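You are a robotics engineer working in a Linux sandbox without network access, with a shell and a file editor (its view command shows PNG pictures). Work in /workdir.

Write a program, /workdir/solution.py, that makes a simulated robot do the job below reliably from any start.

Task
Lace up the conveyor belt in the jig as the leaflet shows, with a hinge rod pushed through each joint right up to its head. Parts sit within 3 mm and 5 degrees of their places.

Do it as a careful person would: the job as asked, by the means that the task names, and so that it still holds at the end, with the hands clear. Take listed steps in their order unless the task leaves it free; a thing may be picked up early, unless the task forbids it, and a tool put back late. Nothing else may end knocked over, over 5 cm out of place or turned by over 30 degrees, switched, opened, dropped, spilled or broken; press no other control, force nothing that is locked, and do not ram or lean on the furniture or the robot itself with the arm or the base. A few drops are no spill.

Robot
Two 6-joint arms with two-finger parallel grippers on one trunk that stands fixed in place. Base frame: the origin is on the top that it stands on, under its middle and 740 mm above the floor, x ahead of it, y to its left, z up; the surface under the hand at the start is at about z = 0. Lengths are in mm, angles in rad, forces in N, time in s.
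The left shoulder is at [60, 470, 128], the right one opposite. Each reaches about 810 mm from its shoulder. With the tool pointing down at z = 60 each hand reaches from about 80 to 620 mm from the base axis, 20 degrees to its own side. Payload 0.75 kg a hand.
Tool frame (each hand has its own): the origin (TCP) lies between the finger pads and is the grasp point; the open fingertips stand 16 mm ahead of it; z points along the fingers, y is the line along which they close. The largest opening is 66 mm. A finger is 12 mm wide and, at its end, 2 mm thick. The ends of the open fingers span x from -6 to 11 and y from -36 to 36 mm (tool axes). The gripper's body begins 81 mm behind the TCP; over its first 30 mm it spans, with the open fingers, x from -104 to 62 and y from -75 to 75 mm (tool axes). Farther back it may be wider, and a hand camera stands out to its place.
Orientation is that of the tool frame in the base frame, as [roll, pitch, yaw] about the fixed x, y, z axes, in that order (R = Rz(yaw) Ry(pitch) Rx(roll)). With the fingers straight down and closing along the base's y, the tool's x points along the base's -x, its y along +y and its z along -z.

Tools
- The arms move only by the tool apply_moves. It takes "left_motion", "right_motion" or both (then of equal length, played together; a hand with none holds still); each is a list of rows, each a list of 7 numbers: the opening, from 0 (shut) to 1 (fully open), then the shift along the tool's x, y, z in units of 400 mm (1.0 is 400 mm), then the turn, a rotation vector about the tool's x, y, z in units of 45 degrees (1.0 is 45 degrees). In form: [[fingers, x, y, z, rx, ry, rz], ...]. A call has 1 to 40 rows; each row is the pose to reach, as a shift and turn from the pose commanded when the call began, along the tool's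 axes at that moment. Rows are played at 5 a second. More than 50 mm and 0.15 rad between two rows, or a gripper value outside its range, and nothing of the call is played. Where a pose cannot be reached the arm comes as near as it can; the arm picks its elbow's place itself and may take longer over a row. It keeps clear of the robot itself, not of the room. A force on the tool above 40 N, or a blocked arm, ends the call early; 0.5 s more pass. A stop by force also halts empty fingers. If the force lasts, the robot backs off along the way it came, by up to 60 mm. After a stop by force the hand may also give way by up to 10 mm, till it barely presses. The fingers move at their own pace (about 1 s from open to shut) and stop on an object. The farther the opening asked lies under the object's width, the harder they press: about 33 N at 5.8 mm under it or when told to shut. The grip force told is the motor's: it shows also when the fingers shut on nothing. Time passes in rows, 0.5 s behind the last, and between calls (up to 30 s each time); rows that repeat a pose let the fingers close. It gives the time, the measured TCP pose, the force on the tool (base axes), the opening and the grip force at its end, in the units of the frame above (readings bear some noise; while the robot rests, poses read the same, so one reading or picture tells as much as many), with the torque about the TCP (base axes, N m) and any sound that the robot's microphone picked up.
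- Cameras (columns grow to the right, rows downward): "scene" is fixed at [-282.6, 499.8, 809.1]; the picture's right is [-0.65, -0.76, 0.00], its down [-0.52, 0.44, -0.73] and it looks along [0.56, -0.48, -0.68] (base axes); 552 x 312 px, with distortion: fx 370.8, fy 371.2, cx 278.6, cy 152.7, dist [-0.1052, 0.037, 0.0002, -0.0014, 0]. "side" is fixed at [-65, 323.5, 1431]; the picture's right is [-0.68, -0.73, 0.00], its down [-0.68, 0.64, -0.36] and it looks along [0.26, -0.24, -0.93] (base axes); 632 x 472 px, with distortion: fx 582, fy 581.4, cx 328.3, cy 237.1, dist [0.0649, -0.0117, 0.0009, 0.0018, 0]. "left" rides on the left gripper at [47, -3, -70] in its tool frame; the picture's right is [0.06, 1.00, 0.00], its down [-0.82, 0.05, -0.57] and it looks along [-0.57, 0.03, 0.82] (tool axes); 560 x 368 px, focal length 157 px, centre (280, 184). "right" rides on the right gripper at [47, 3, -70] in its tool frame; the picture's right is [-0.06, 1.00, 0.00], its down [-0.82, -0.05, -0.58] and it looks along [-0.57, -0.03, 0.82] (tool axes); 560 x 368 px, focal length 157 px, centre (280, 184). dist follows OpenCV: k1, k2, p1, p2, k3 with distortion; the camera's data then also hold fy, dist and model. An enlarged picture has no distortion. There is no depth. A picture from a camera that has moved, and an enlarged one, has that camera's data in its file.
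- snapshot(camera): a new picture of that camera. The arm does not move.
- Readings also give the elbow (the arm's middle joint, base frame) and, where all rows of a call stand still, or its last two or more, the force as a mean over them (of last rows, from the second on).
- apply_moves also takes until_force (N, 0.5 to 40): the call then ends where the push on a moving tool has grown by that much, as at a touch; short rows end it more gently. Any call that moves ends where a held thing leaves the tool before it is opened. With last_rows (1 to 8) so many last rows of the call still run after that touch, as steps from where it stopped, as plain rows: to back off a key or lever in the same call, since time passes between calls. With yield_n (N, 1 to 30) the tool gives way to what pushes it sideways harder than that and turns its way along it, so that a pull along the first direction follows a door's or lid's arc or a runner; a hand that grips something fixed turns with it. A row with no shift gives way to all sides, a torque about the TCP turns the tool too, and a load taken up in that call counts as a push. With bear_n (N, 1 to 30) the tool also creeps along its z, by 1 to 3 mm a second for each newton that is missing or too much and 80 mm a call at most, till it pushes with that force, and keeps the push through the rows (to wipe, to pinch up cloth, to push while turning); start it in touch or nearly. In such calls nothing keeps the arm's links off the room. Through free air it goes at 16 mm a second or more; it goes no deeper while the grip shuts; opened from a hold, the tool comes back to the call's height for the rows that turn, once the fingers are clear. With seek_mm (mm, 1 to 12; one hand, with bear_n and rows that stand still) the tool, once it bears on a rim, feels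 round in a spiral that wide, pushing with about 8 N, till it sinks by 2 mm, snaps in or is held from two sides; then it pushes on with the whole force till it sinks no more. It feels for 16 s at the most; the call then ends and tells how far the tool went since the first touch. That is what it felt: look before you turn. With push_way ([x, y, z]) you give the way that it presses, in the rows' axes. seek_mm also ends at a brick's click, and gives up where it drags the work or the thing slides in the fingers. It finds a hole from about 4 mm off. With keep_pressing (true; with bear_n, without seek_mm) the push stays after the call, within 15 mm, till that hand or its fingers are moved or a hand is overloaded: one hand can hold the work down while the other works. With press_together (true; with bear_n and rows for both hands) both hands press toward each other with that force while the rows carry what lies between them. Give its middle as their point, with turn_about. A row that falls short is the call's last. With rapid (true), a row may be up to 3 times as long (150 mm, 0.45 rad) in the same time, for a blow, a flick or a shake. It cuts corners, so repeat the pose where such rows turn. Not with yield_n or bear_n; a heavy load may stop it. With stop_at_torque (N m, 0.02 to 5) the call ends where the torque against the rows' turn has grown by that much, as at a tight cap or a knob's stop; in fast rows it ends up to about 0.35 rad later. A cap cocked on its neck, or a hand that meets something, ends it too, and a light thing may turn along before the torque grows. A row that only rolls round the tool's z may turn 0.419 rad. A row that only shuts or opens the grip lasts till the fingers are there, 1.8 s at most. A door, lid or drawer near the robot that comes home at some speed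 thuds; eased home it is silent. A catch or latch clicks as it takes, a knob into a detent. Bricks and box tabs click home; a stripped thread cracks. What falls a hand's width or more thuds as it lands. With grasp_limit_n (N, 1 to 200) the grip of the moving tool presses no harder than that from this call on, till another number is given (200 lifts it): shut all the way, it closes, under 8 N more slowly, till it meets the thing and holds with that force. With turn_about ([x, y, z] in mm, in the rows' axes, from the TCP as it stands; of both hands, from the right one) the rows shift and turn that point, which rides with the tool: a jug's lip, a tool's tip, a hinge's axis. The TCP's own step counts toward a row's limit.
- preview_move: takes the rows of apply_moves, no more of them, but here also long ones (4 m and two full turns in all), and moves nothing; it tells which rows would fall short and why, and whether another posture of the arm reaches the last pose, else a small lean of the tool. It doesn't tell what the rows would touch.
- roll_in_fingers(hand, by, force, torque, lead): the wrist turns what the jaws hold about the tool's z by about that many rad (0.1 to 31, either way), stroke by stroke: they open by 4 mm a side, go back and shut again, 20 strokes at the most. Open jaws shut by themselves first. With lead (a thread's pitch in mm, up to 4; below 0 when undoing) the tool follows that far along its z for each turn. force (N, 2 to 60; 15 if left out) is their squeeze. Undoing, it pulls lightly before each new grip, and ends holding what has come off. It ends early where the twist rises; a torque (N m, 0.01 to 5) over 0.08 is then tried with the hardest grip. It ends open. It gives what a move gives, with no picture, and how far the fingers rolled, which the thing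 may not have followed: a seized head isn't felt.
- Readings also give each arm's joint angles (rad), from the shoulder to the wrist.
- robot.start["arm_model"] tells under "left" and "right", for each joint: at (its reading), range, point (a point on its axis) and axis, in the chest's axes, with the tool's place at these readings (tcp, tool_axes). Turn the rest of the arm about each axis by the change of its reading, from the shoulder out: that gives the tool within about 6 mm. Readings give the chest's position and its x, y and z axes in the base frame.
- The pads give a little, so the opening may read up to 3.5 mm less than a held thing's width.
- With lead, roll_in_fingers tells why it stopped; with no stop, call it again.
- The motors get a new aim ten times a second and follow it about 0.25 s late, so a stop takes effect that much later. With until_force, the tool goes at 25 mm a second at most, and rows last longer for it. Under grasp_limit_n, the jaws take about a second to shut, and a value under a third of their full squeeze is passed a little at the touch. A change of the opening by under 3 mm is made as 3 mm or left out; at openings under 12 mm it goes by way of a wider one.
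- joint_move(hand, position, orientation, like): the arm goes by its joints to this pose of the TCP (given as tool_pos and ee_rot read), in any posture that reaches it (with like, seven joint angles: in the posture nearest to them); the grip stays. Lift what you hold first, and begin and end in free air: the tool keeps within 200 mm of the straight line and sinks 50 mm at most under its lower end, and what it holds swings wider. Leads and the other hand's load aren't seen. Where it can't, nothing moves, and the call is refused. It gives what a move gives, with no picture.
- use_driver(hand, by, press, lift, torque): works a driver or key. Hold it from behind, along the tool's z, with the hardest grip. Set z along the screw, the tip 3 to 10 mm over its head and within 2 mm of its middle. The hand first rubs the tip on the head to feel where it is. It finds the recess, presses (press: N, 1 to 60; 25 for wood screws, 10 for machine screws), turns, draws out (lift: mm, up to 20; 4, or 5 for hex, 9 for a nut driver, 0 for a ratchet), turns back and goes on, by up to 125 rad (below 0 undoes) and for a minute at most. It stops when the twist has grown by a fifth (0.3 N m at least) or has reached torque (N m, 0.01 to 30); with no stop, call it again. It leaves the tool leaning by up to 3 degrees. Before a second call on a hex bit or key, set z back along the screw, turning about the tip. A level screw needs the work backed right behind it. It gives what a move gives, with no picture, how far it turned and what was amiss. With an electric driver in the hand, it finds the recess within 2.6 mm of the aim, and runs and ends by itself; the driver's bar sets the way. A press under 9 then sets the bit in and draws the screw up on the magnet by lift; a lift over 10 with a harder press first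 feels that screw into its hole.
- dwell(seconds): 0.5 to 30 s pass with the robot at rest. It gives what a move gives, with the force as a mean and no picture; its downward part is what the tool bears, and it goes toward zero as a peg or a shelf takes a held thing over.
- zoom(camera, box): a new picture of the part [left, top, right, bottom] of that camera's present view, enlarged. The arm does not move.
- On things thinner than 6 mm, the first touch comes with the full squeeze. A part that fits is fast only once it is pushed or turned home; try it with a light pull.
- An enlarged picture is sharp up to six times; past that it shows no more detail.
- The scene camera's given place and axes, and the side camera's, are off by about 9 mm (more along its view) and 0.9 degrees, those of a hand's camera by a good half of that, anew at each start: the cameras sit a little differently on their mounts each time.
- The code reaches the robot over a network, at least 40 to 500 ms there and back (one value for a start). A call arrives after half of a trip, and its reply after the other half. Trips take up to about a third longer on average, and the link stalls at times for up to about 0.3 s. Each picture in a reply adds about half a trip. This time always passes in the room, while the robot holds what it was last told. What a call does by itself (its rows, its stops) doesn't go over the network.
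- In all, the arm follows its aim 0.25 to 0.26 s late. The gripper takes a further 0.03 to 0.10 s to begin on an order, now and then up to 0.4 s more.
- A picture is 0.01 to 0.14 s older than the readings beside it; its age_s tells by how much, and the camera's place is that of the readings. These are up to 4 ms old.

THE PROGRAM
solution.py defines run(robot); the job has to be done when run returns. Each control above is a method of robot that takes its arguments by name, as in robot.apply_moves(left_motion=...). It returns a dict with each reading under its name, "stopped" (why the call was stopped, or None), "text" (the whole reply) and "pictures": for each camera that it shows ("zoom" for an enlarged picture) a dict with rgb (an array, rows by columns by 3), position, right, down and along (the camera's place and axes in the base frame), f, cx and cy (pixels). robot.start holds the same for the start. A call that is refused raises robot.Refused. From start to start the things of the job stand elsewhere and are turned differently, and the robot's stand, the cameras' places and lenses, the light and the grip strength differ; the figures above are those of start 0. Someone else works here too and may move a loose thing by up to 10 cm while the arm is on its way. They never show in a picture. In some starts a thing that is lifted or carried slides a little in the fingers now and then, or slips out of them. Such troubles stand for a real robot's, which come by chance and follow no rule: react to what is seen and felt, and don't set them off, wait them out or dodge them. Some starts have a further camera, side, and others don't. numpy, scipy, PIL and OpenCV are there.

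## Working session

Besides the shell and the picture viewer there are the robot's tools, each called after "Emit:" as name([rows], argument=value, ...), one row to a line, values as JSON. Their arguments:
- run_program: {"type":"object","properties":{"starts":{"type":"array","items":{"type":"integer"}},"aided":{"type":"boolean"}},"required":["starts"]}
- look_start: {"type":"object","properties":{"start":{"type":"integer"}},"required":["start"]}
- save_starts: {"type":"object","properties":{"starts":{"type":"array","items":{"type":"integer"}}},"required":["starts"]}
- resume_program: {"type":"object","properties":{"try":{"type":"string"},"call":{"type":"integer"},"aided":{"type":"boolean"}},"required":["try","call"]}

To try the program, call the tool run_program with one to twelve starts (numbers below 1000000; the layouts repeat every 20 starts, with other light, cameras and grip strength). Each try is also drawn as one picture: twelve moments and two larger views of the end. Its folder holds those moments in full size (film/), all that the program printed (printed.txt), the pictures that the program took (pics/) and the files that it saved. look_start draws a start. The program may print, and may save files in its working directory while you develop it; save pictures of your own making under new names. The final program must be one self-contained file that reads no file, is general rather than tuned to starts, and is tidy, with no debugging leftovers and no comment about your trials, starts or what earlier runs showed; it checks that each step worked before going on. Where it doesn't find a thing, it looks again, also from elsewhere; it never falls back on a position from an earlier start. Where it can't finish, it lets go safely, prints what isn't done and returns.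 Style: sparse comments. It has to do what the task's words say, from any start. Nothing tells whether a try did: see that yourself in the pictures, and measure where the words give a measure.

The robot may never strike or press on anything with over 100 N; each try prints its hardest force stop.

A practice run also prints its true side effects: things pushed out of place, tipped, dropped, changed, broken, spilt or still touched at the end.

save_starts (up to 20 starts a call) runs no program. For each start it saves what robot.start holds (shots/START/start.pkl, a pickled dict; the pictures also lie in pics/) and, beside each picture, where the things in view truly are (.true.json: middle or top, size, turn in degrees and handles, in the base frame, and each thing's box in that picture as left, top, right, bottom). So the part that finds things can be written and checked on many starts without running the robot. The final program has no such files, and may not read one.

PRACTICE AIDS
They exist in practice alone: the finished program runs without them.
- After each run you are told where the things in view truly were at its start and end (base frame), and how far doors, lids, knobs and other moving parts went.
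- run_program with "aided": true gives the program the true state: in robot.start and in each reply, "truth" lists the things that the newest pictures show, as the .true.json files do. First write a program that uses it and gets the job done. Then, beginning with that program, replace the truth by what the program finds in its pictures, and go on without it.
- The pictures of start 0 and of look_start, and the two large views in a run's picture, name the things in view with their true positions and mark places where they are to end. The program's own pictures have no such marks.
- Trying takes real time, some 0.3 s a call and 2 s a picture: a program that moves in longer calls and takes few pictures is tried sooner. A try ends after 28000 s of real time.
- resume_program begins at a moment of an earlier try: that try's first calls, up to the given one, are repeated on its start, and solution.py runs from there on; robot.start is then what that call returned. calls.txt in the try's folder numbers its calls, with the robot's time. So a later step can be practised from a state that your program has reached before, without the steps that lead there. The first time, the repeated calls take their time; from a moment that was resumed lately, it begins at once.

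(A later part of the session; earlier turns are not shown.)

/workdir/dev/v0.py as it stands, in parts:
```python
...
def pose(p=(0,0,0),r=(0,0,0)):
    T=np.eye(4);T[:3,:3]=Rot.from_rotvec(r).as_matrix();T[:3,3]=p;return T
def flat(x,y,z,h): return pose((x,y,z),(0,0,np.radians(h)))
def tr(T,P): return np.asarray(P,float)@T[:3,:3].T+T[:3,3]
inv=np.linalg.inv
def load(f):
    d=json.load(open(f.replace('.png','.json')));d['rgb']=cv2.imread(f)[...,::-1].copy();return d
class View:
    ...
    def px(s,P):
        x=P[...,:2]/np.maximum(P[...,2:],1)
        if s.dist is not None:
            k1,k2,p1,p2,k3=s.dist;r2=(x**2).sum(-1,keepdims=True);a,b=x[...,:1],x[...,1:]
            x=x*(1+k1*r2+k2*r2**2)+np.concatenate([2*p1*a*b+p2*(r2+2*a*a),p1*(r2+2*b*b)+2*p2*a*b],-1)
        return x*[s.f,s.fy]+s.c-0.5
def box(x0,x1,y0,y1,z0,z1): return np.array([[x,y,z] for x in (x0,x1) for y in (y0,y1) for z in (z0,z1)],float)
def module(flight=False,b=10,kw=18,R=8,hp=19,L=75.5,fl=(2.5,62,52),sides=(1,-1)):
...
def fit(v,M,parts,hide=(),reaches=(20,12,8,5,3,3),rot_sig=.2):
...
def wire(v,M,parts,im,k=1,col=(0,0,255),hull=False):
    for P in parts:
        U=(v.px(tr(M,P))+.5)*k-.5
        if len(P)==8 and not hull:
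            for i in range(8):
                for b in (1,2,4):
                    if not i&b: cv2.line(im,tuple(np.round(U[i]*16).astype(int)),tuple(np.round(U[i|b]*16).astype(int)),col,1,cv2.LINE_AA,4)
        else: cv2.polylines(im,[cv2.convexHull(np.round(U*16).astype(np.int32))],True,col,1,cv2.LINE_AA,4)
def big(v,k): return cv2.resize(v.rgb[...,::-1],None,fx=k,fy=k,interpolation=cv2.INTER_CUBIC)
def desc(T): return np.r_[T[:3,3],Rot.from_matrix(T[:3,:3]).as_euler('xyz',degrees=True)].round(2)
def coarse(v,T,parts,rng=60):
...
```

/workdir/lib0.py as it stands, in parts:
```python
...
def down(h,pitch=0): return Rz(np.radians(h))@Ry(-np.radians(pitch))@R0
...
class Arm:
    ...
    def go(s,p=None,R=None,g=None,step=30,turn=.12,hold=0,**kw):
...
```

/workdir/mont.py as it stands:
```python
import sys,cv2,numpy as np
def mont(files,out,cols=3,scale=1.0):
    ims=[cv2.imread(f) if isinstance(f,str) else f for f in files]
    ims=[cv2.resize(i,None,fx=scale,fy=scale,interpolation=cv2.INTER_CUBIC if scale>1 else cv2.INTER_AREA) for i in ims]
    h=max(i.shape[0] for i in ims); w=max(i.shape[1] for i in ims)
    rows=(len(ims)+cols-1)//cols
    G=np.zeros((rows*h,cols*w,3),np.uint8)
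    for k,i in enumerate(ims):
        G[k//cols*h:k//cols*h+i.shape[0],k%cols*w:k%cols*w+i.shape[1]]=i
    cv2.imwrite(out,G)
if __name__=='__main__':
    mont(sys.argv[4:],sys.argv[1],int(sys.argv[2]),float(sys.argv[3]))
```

View /workdir/pics/a.png

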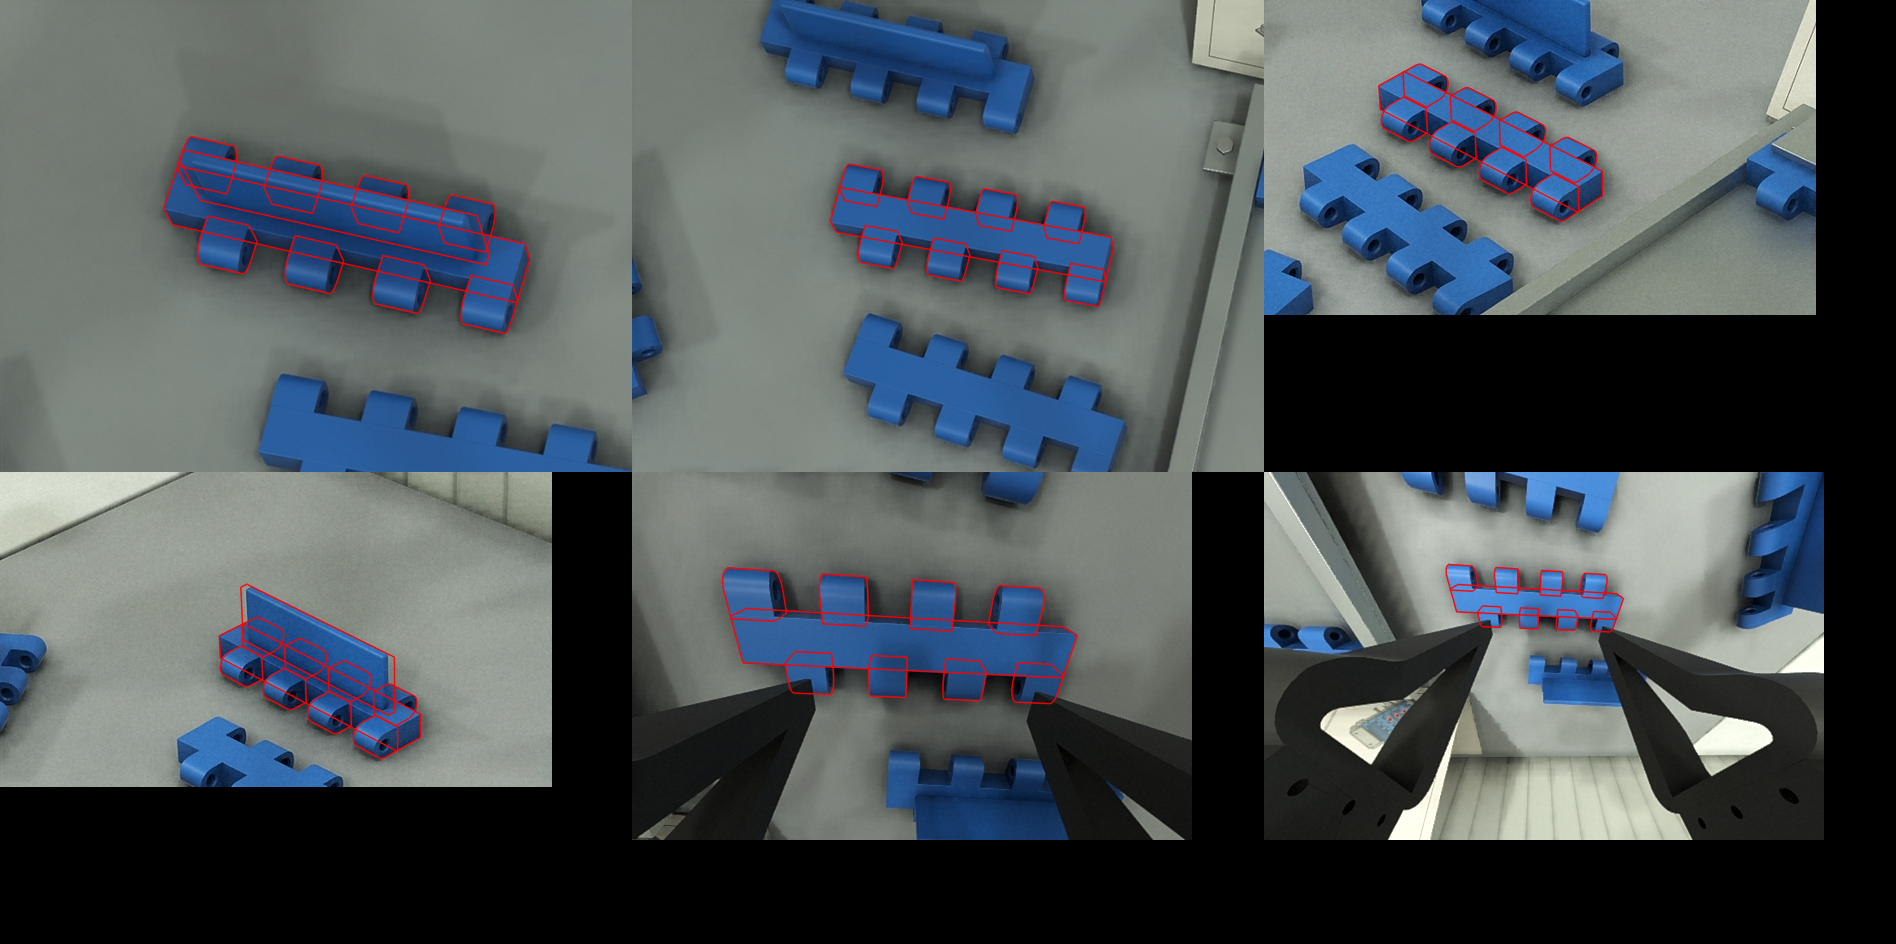

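```bash
cd /workdir; cat > dev/t2.py <<'EOF'
import sys;sys.path.insert(0,'dev');sys.path.insert(0,'.')
from v0 import *;from mont import mont
np.set_printoptions(suppress=True,linewidth=200)
A='runs/005_start1/pics/';B='runs/006_start1/pics/'
J=flat(410,22,20,0)
parts=module(b=10.5,kw=18.1,sides=(-1,))
clamp=box(-3,44,-72,72,16,21);fence=box(-225,44,76.5,88.5,0,14);lip=box(-225,44,-82,-77,0,1.5);plate=box(-225,44,-82,88.5,-6,0)
ims=[]
for f in (A+'004_zoom.png',B+'001_zoom.png',B+'035_left.png',B+'017_right.png',A+'016_zoom.png',B+'039_left.png'):
    v=View(f);M=coarse(v,J,parts,110 if 'zoom' in f else 30)
    M,S,tg,res,fr=fit(v,M,parts,[box(-8,44,-80,80,10,21),fence])
    print(f,desc(v.T@M),len(S),fr.round(2),np.median(abs(res)).round(2),np.median(res).round(2))
    k=1.6;im=big(v,k);wire(v,M,[clamp,fence,lip,plate],im,k)
    for u in tg: cv2.circle(im,tuple(np.round((u+.5)*k).astype(int)),1,(0,255,255),-1)
    ims.append(im)
    for T in (flat(357,231,0,0),flat(267,202,0,-7)):
      if 'zoom' not in f and 'left' in f:
        p2=module(b=10.5,kw=18.1)
        try:
            M2,S,tg,res,fr=fit(v,coarse(v,T,p2,20),p2);print('   rel',desc(inv(M)@M2),len(S),fr.round(2),np.median(abs(res)).round(2))
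        except Exception as e: print(e)
mont(ims,'pics/a.png',2)
EOF
python3 dev/t2.py
```

```text
runs/005_start1/pics/004_zoom.png [407.99  -7.23  37.62   0.37   0.16   0.16] 146 0.97 0.12 0.06
runs/006_start1/pics/001_zoom.png [415.8  -16.65  14.7   -0.32   1.25   0.19] 105 1.0 0.37 -0.02
runs/006_start1/pics/035_left.png [402.12   3.81  29.04  -1.29   0.18   0.02] 114 0.96 0.14 0.06
   rel [-48.13 226.88 -29.4    0.33  -0.22   0.14] 106 0.98 0.13
OpenCV(4.12.0) /io/opencv/modules/imgproc/src/imgwarp.cpp:1703: error: (-215:Assertion failed) !_map1.empty() in function 'remap'

runs/006_start1/pics/017_right.png [405.87   1.16  30.12   1.42   0.23  -2.85] 77 1.0 0.14 0.02
runs/005_start1/pics/016_zoom.png [403.02   2.93  27.44   0.03  -0.55   0.98] 82 0.7 0.18 0.09
runs/006_start1/pics/039_left.png [410.9   -0.51  22.43  -4.09   9.55  -6.57] 39 1.0 0.22 0.04
   rel [-55.38 245.1  -34.45   4.91  -8.18  14.18] 54 0.57 0.54
   rel [-177.03  112.16    5.06   -3.14  -20.04   -3.84] 23 0.18 0.57
```

View /workdir/pics/a.png

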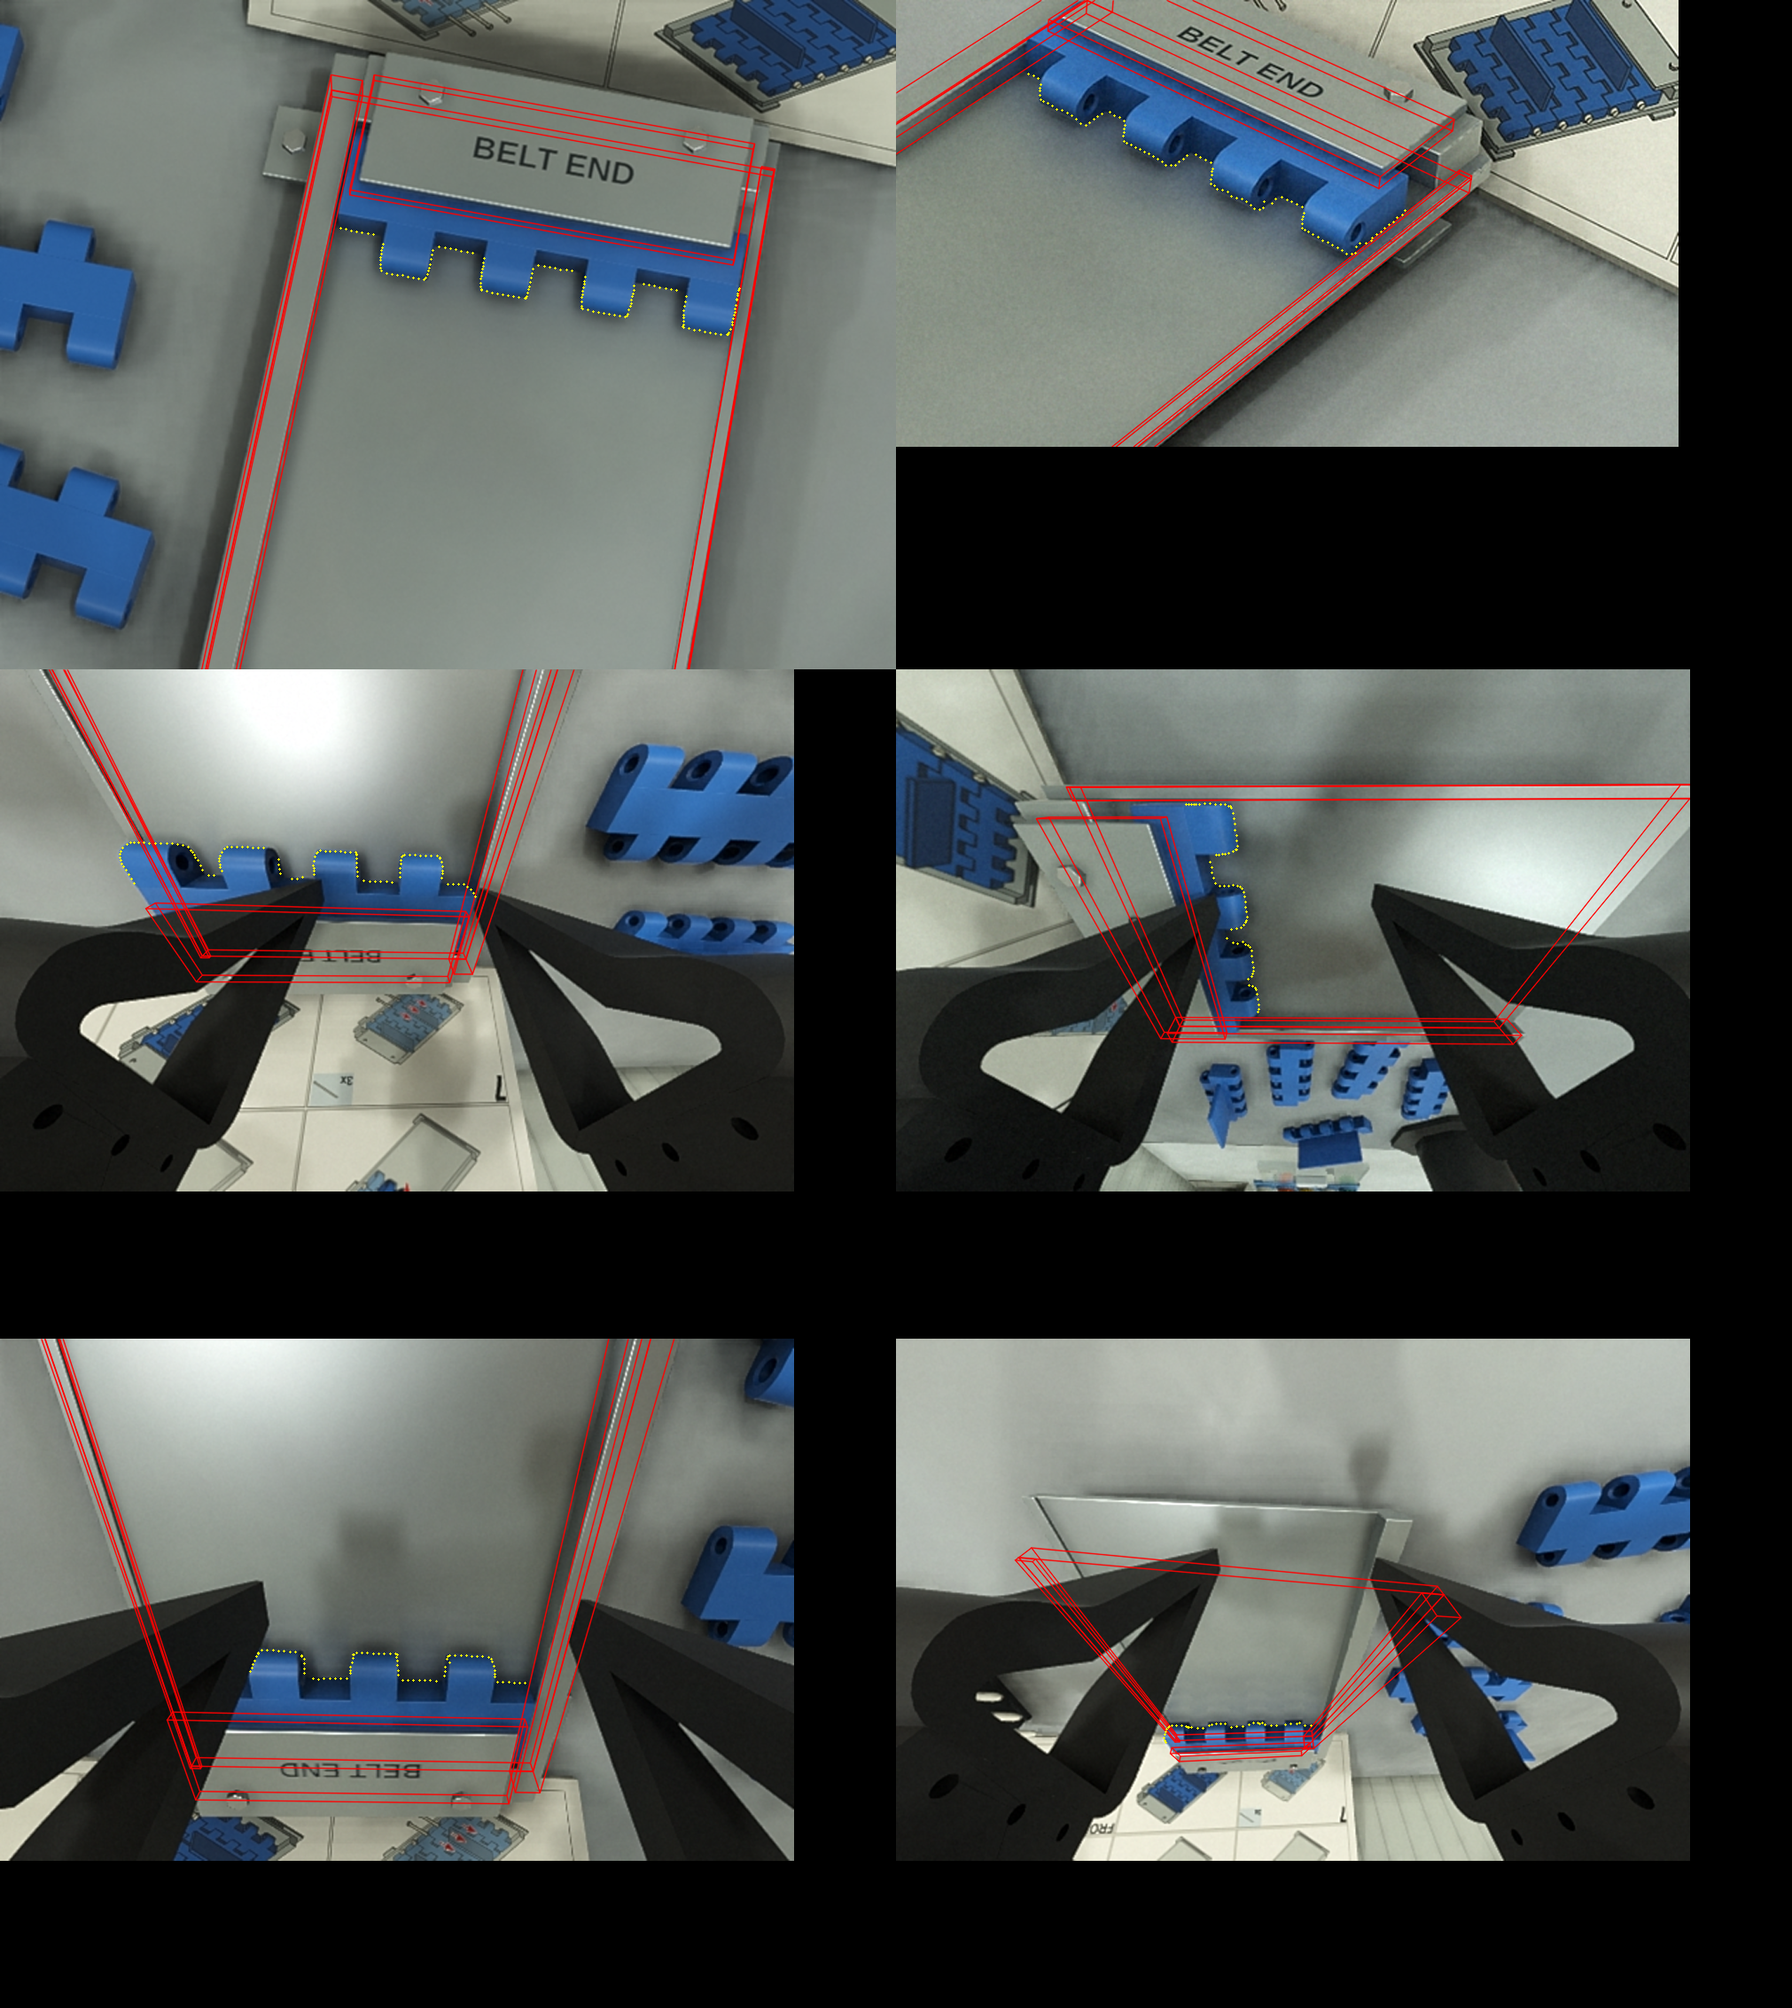

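```bash
cd /workdir
cat > dev/kin.py <<'EOF'
import numpy as np
from scipy.spatial.transform import Rotation as Rot
def rot(axis,a):
    c,s=np.cos(a),np.sin(a);i,j=(axis+1)%3,(axis+2)%3
    T=np.eye(4);T[i,i]=T[j,j]=c;T[i,j]=-s;T[j,i]=s;return T
def sh(x,y,z):
    T=np.eye(4);T[:3,3]=x,y,z;return T
def fk(q,y0,dims=(60,128,60,300,300,199.7)):
    return sh(dims[0],y0,dims[1])@rot(2,q[0])@rot(1,q[1])@sh(dims[2],0,dims[3])@rot(1,q[2]-np.pi/2)@sh(dims[4],0,0)@rot(0,q[3])@rot(1,q[4])@rot(0,q[5])@sh(dims[5],0,0)@rot(1,np.pi/2)
def ik(T,y0):
    w=T[:3,3]-199.7*T[:3,2]-[60,y0,128];q0=np.arctan2(w[1],w[0]);r=np.hypot(w[0],w[1]);d=np.hypot(r,w[2]);a=np.hypot(60,300);off=np.arctan2(60,300)
    c=(d*d-a*a-300**2)/(2*a*300)
    if abs(c)>1: return None
    e=np.arccos(c);q1=np.arctan2(r,w[2])-np.arctan2(300*np.sin(e),a+300*c)-off;q2=e+off
    W=(rot(2,q0)@rot(1,q1+q2-np.pi/2)).T[:3,:3]@T[:3,:3]@rot(1,-np.pi/2)[:3,:3]
    return np.array([q0,q1,q2,np.arctan2(W[1,0],-W[2,0]),np.arccos(W[0,0]),np.arctan2(W[0,1],W[0,2])])
def qof(r,side):
    q=np.array(r[side+'_joint angles'])[[0,1,3,4,5,6]]
    return q*[-1,1,1,-1,1,-1] if side=='left' else q
def Tof(r,side):
    T=np.eye(4);T[:3,3]=r[side+'_tool_pos'];T[:3,:3]=Rot.from_euler('xyz',r[side+'_ee_rot']).as_matrix();return T
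Y0={'left':470,'right':-470}
if __name__=='__main__':
    import pickle
    from scipy.optimize import least_squares
    np.set_printoptions(suppress=True,linewidth=200)
    L=pickle.load(open('runs/005_start1/log.pkl','rb'))+pickle.load(open('runs/006_start1/log.pkl','rb'))
    f=lambda x:np.concatenate([(fk(qof(r,s),Y0[s],x)-Tof(r,s))[:3,3] for s,p,R,r in L])
    r=least_squares(f,[60,128,60,300,300,200.]);print(r.x.round(2),r.fun.std())
    for s,p,R,r in L[:18]:
        T=np.eye(4);T[:3,:3]=R;T[:3,3]=p;qc=ik(T,Y0[s]);q=ik(Tof(r,s),Y0[s])
        print(s,((q-qof(r,s))*1000).round(1),None if qc is None else ((q-qc)*1000).round(1),q.round(2))
EOF
python3 dev/kin.py; python3 - <<'EOF'
import sys;sys.path.insert(0,'/workdir/dev')
from v0 import *;from kin import *
np.set_printoptions(suppress=True,linewidth=200,precision=4)
for side in ('left','right'):
    X=[]
    for s in range(40):
        d=pickle.load(open(f'/workdir/shots/{s}/start.pkl','rb'));X.append(desc(inv(Tof(d,side))@View(d['pictures'][side]).T))
    print(side,np.mean(X,0),np.std(X,0))
EOF
```

```text
[ 60.18 128.13  59.42 299.9  300.05 199.71] 0.2745927314186137
left [-0.5 -0.8  1.7 -0.  -0.8 -0.1] [ 2.1 -7.2  8.8  7.   6.9  0.5] [-0.72  0.05  1.84  0.01  1.26 -0.73]
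left [ 0.1 -0.6  2.4  1.6  0.1 -2.1] [ -2.2  -2.7   7.5   8.6   5.5 -11.3] [-0.68  0.17  1.83  0.01  1.15 -0.69]
left [-0.6 -4.7  4.8  2.5 -3.6 -0.9] [-1.3 -2.4 21.4 12.5 -6.   1.5] [-1.03  0.63  1.01  0.01  1.51 -1.03]
left [ 0.7 -2.1  2.  -0.1 -1.3 -0.4] [-13.   18.2 -15.4   9.9  -1.8 -18.1] [-0.63 -0.2   1.72  0.01  1.62 -0.63]
right [-0.9 -2.   1.9  0.4 -1.8  0.6] [-0.8 -0.1  3.2 -9.6  2.4 14.5] [ 0.56 -0.13  1.81 -0.01  1.46 -0.99]
right [-0.2 -2.5  3.1  0.2 -1.4 -0.8] [ -4.9  -0.9  12.1 -11.8   0.4  -4.7] [ 0.91  0.35  1.57 -0.01  1.23 -0.66]
right [ 0.3 -1.4  2.9 -1.  -1.   0.7] [ -2.4   5.3   2.9 -18.    7.8  -0.2] [ 0.91  0.35  1.56 -0.02  1.24 -0.66]
right [-1.5 -0.1  1.5  1.8  0.  -1.2] [-3.4 -4.2  9.8 -8.2  0.2  7.7] [ 0.56 -0.13  1.82 -0.01  1.46 -1.  ]
right [ 0.  -2.7  2.2  1.9 -1.1 -0.6] [ -7.5  -4.9  -3.3 -21.2   4.8   6.8] [ 0.61 -0.05  1.94  0.49  0.99 -1.18]
right [ 0.5 -0.6  0.5 -2.1  1.6  1.3] [ -4.5  -3.3   9.  -32.6   1.9  17. ] [ 0.68  0.22  1.95  0.72  0.71 -1.39]
right [-0.8 -1.4  1.7  0.7  0.1 -0.7] [-2.9 -0.3 15.8 -9.3 -4.8 -8. ] [ 0.99  0.66  1.1  -0.01  1.39 -0.59]
right [-1.  -1.3  2.6 -1.6 -0.6 -0.1] [ -3.    3.8  12.6 -23.3  -2.3 -11.8] [ 1.06  0.83  0.73 -0.02  1.95  0.  ]
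right [-0.2 -1.6  0.5  0.7 -1.4  1. ] [  8.5   4.7  -0.9 -15.3  -0.9  13.5] [ 0.62 -0.21  1.89 -0.02  1.46 -0.94]
right [ 0.2 -1.2  2.4  1.4 -2.  -0.5] [ -5.8 -11.8   5.7  -2.7   0.4  -1.4] [ 0.75  0.12  1.93 -0.26  1.34 -0.73]
right [-0.4 -2.7  3.9  0.4 -1.2  0.3] [  8.3  12.6  12.5 -16.6  -8.7  12.8] [ 0.62 -0.2   1.91 -0.02  1.45 -0.94]
left [-0.5 -0.8  2.   1.7 -2.  -1.9] [ 2.9 -1.5  6.   4.7 10.1  1.5] [-0.78  0.07  1.48  0.    1.6  -0.78]
left [  0.2 -11.5  20.2   3.  -10.3   2.3] None [-0.86  0.98  0.29 -0.36  2.12 -1.02]
left [ 0.7 -3.3  4.9  0.8 -2.1 -1.7] [  8.   -8.5  52.4  17.8 -23.9   5.6] [-0.92  0.76  0.94  0.02  1.47 -0.92]
left [ 47.2455  -3.064  -69.718  -35.1128   0.0047  86.5363] [0.5596 0.5272 0.1982 0.0673 0.0666 0.0634]
right [ 47.1438   2.8035 -70.0447 -35.1237   0.008   93.4113] [0.3205 0.3093 0.1311 0.0718 0.0717 0.0587]
```

```bash
cd /workdir; python3 - <<'EOF'
import sys;sys.path.insert(0,'.')
from mont import mont
import glob,cv2
P='runs/006_start1/pics/'
ims=[cv2.imread(P+f) for f in ('045_zoom.png','048_zoom.png','051_zoom.png','055_zoom.png')]
import numpy as np
ims=[(255*(i/255.)**.6).astype(np.uint8) for i in ims]
mont(ims,'pics/a.png',2,1.4)
EOF
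```

```text
(no output)
```

View /workdir/pics/a.png

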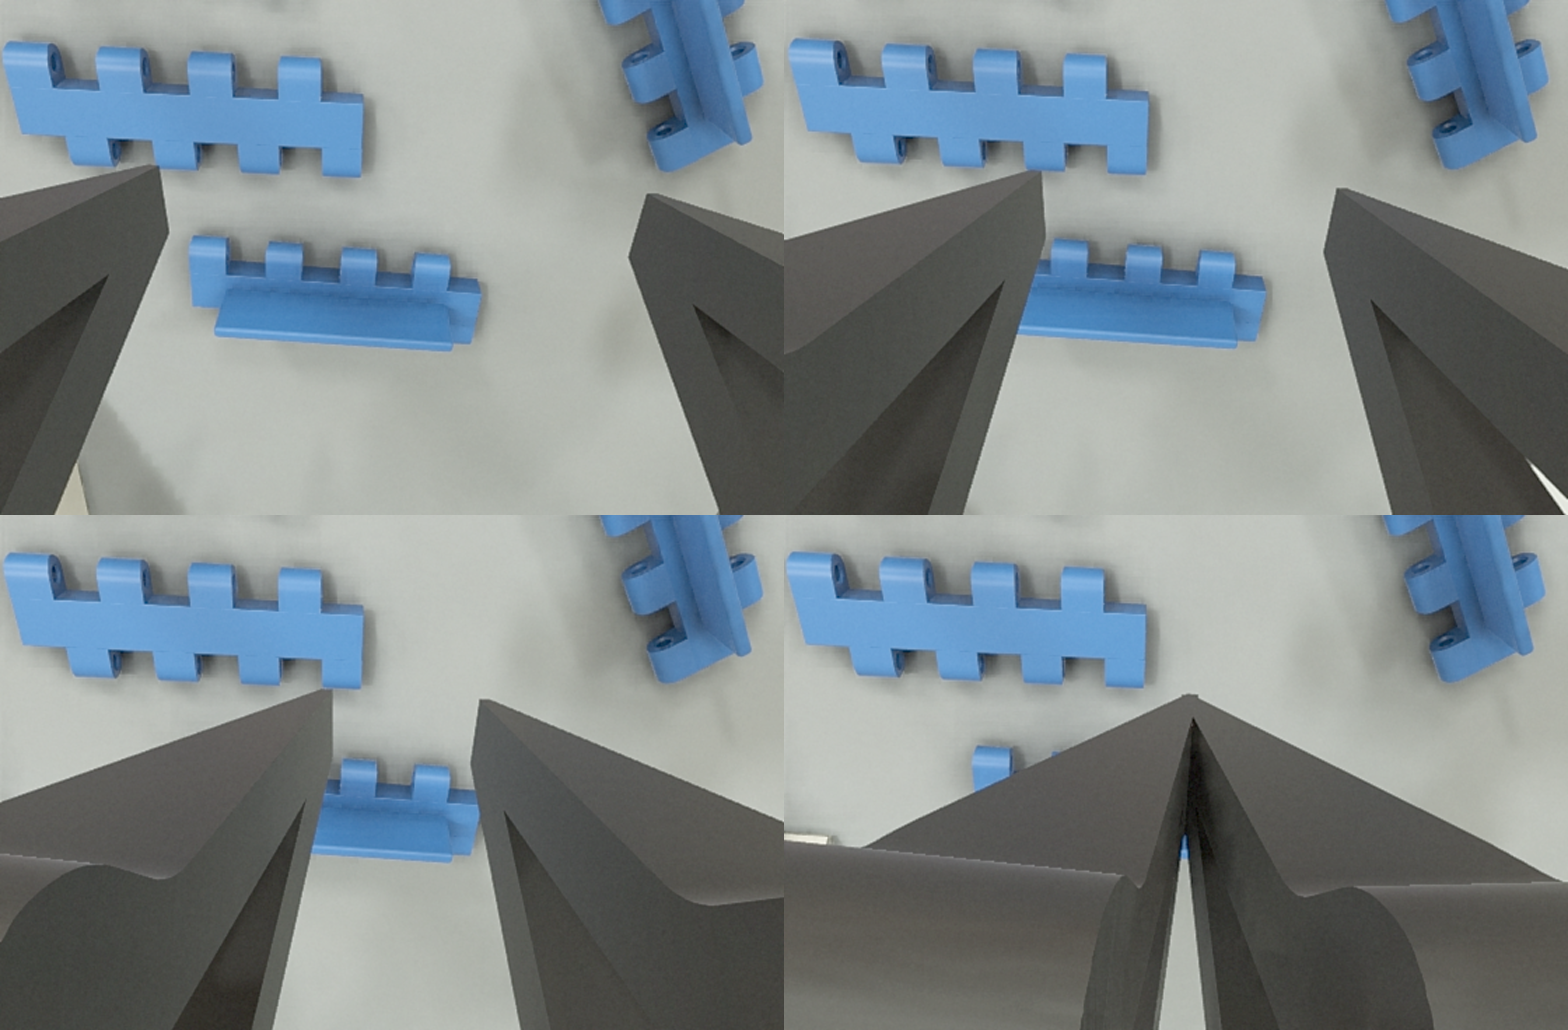

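```bash
cd /workdir; cat > dev/t3.py <<'EOF'
import sys;sys.path.insert(0,'dev');sys.path.insert(0,'.')
from v0 import *;from mont import mont;from kin import *
from scipy.sparse import lil_matrix
np.set_printoptions(suppress=True,linewidth=200,precision=3)
NOM={'left':pose((47.15,-2.8,-70.05))@pose(r=Rot.from_euler('xyz',[-35.12,0,86.56],degrees=True).as_rotvec()),'right':pose((47.15,2.8,-70.05))@pose(r=Rot.from_euler('xyz',[-35.12,0,93.44],degrees=True).as_rotvec())}
# three edges per finger: A(outer tip)->O, C(inner near tip)->B(inner far tip), B->E
def edges(x,w):
    out=[]
    for s in (1,-1):
        y=lambda d:s*(w/2+d)
        A=[x[0],y(x[1]),16];O=[x[2],y(x[3]),-5];C=[x[0],y(x[4]),16];B=[x[5],y(x[4]),16];E=[x[6],y(x[7]),-45]
        out+=[(A,O),(C,B),(B,E)]
    return np.array(out,float)
def sample(Ed):
    P=[];D=[]
    for k,(a,b) in enumerate(Ed):
        t=np.linspace(*((.1,.95,14),(.25,.8,6),(.04,.95,24))[k%3])[:,None];P.append(a+t*(b-a));D.append(np.tile((b-a)/np.linalg.norm(b-a),(len(t),1))*(1 if k<3 else -1))
    return np.vstack(P),np.vstack(D)
def meas(v,H,x,w,reach):
    P,D=sample(edges(x,w));M=inv(H);u=v.px(tr(M,P));t=v.px(tr(M,P+D*.1))-u;t/=np.linalg.norm(t,axis=1)[:,None];n=t[:,::-1]*[-1,1]
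    ts=np.arange(-reach-3,reach+3.01,.5);q=u[:,None]+n[:,None]*ts[:,None]
    I=v.rgb.max(2).astype(np.float32)
    G=cv2.remap(I,q[...,0].astype(np.float32),q[...,1].astype(np.float32),cv2.INTER_LINEAR,borderMode=cv2.BORDER_REPLICATE)
    Dd=ndi.gaussian_filter1d(G,1.4,axis=1,order=1);g=np.zeros_like(G);g[:,6:-6]=np.where((G[:,:-12]<90)&(G[:,12:]>1.6*G[:,:-12]),Dd[:,6:-6],0)
    i=np.clip(np.argmax(g/(1+(ts/reach)**2),1),1,len(ts)-2);r=np.arange(len(u));a,b,c=Dd[r,i-1],Dd[r,i],Dd[r,i+1]
    off=ts[i]+.5*np.clip(.5*(a-c)/np.minimum(a-2*b+c,-1e-6),-1,1)
    ok=(g[r,i]>3)&(u[:,0]>3)&(u[:,0]<v.w-4)&(u[:,1]>3)&(u[:,1]<v.h-4)
    return u+n*off[:,None],n,ok
sets=[]
B='runs/006_start1/pics/'
sets.append(('left',[(View(B+f),w) for f,w in (('045_zoom.png',66),('048_zoom.png',39.9),('051_zoom.png',20.1),('043_left.png',66),('047_left.png',39.9),('050_left.png',20.1))]))
for s in range(2,40):
    d=pickle.load(open(f'shots/{s}/start.pkl','rb'))
    for side in ('left','right'): sets.append((side,[(View(d['pictures'][side]),66)]))
x=np.array([6,1.5,9,14,0,-6,-6,0.]);Y=np.zeros((len(sets),6));sig=np.array([3,3,3,.006,.006,.006])
Hof=lambda side,y:NOM[side]@pose(y[:3],y[3:])
for reach in (14,10,6,3,2,2):
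    Ms=[[meas(v,Hof(side,Y[k]),x,w,reach*(2 if v.f>200 else 1)) for v,w in L] for k,(side,L) in enumerate(sets)]
    def res(k,x,y):
        side,L=sets[k];M=inv(Hof(side,y))
        return np.concatenate([((v.px(tr(M,sample(edges(x,w))[0]))-tg)*n).sum(1)[ok] for (v,w),(tg,n,ok) in zip(L,Ms[k])]+[y/sig*.3])
    F=lambda z:np.concatenate([res(k,z[:8],z[8+6*k:14+6*k]) for k in range(len(sets))])
    ns=[len(res(k,x,Y[k])) for k in range(len(sets))];sp=lil_matrix((sum(ns),8+Y.size));sp[:,:8]=1;o=0
    for k,n in enumerate(ns): sp[o:o+n,8+6*k:14+6*k]=1;o+=n
    r=least_squares(F,np.r_[x,Y.ravel()],jac_sparsity=sp,loss='soft_l1',f_scale=reach/6,x_scale='jac',max_nfev=25)
    x=r.x[:8];Y=r.x[8:].reshape(-1,6);print(reach,x,np.median(abs(r.fun)),np.mean(ns),Y.mean(0),Y.std(0),flush=True)
print(Y[:12]*[1,1,1,57.3,57.3,57.3])
ims=[]
for k,j in ((0,0),(0,2),(0,3),(1,0),(2,0),(5,0)):
    v,w=sets[k][1][j];im=big(v,1);M=inv(Hof(sets[k][0],Y[k]))
    for a,b in edges(x,w): cv2.line(im,*[tuple(np.round(v.px(tr(M,p))*16).astype(int)) for p in (a,b)],(0,0,255),1,cv2.LINE_AA,4)
    ims.append(im)
mont(ims,'pics/a.png',3)
EOF
time python3 dev/t3.py
cat > e3.py <<'EOF'
def run(robot):
    L=Arm(robot,'left');out=[]
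    things=robot.start['truth']
    mods=[t for t in things if 'module' in t['name']]
    def ok(p,R):
        w=np.array(p)-199.7*R[:,2]-[60,470,128];return 240<np.linalg.norm(w)<590
    def snap():
        r=robot.snapshot(camera='left');out.append((L.p,L.R,L.last,r))
    L.go((300,300,250),down(0))
    out.append((L.p,L.R,L.last,robot.zoom(camera='left',box=(170,110,390,255))))
    for m in mods:
        c=np.array(m['centre'])
        h=(m['yaw']+90+130)%180-130
        for dh,z,pt,dx in ((0,170,0,20),(0,95,0,15),(0,95,0,25),(0,95,0,15),(35,120,-15,0)):
            R=down(h+dh,pt);p=np.r_[c[:2]+dx*R[:2,0]*-1,z]
            if not ok(p,R) or p[0]>440 and p[1]<250: continue
            L.go(p,R,hold=2);snap()
        L.go(np.r_[L.p[:2],170])
    pickle.dump((things,out),open('data.pkl','wb'))
EOF
cat lib0.py e3.py | sed "s/^        print(s.side,'cmd'.*$//" > solution.py
```

```text
14 [   0.848    0.06  -108.386  329.692    0.023    0.473  -16.733    4.684] 0.21177088628465102 69.12987012987013 [ 0.069 -2.997 -0.321  0.    -0.002  0.001] [3.967 1.899 6.462 0.013 0.029 0.019]
10 [    0.69    -23.589 -1647.885  4491.       -0.456    -1.398   -25.285     6.707] 0.10475403852851488 69.88311688311688 [-0.105 -1.755  2.658  0.001 -0.    -0.   ] [4.198 3.179 6.555 0.012 0.024 0.015]
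6 [   73.852   -23.589 -1647.885  4491.       -0.202    -1.593   -24.814     6.386] 0.08699545685282523 68.64935064935065 [-0.004 -0.894  1.706  0.004 -0.001  0.   ] [4.035 2.907 6.337 0.005 0.023 0.016]
3 [-77791655.3         -23.589     -1647.885      4491.           -0.68         -0.474       -23.016         5.68 ] 0.07450408276594256 56.753246753246756 [-0.09  -0.028  0.141  0.    -0.    -0.   ] [3.564 3.376 3.395 0.004 0.021 0.015]
2 [-77791655.3         -23.589     -1647.885      4491.           -0.656        -0.539       -23.089         5.684] 0.07412688662836926 55.84415584415584 [-0.095 -0.028  0.142 -0.    -0.     0.   ] [2.995 3.38  3.393 0.004 0.012 0.009]
2 [-77791655.3         -23.589     -1647.885      4491.           -0.581        -0.743       -23.056         5.644] 0.07490022347629678 55.84415584415584 [-0.099 -0.052  0.19  -0.    -0.     0.   ] [2.714 3.407 3.357 0.005 0.003 0.006]
[[ -1.826   5.058  -2.26    0.094   0.16    0.174]
 [  0.507   1.754   1.721  -0.052   0.082   0.114]
 [  4.206   1.479   1.596  -0.089  -0.055  -0.235]
 [  3.122   1.456   1.415  -0.007   0.085   0.037]
 [ -6.318  -0.931  -0.928  -0.163  -0.222  -0.237]
 [ -1.341   3.667   3.945  -0.41   -0.018   0.032]
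 [ -0.676   0.933   0.909  -0.053   0.04    0.092]
 [ -4.668 -10.491  -6.113   0.248   0.147   0.553]
 [ -0.98    0.655   0.641  -0.324  -0.186  -0.305]
 [  4.183   0.524   0.514   0.351   0.405   0.613]
 [  1.191   4.574   5.024   0.051  -0.075  -0.183]
 [  2.748  -2.051  -2.032   0.16    0.172   0.177]]
real	0m47.073s
user	0m45.371s
sys	0m1.866s
```

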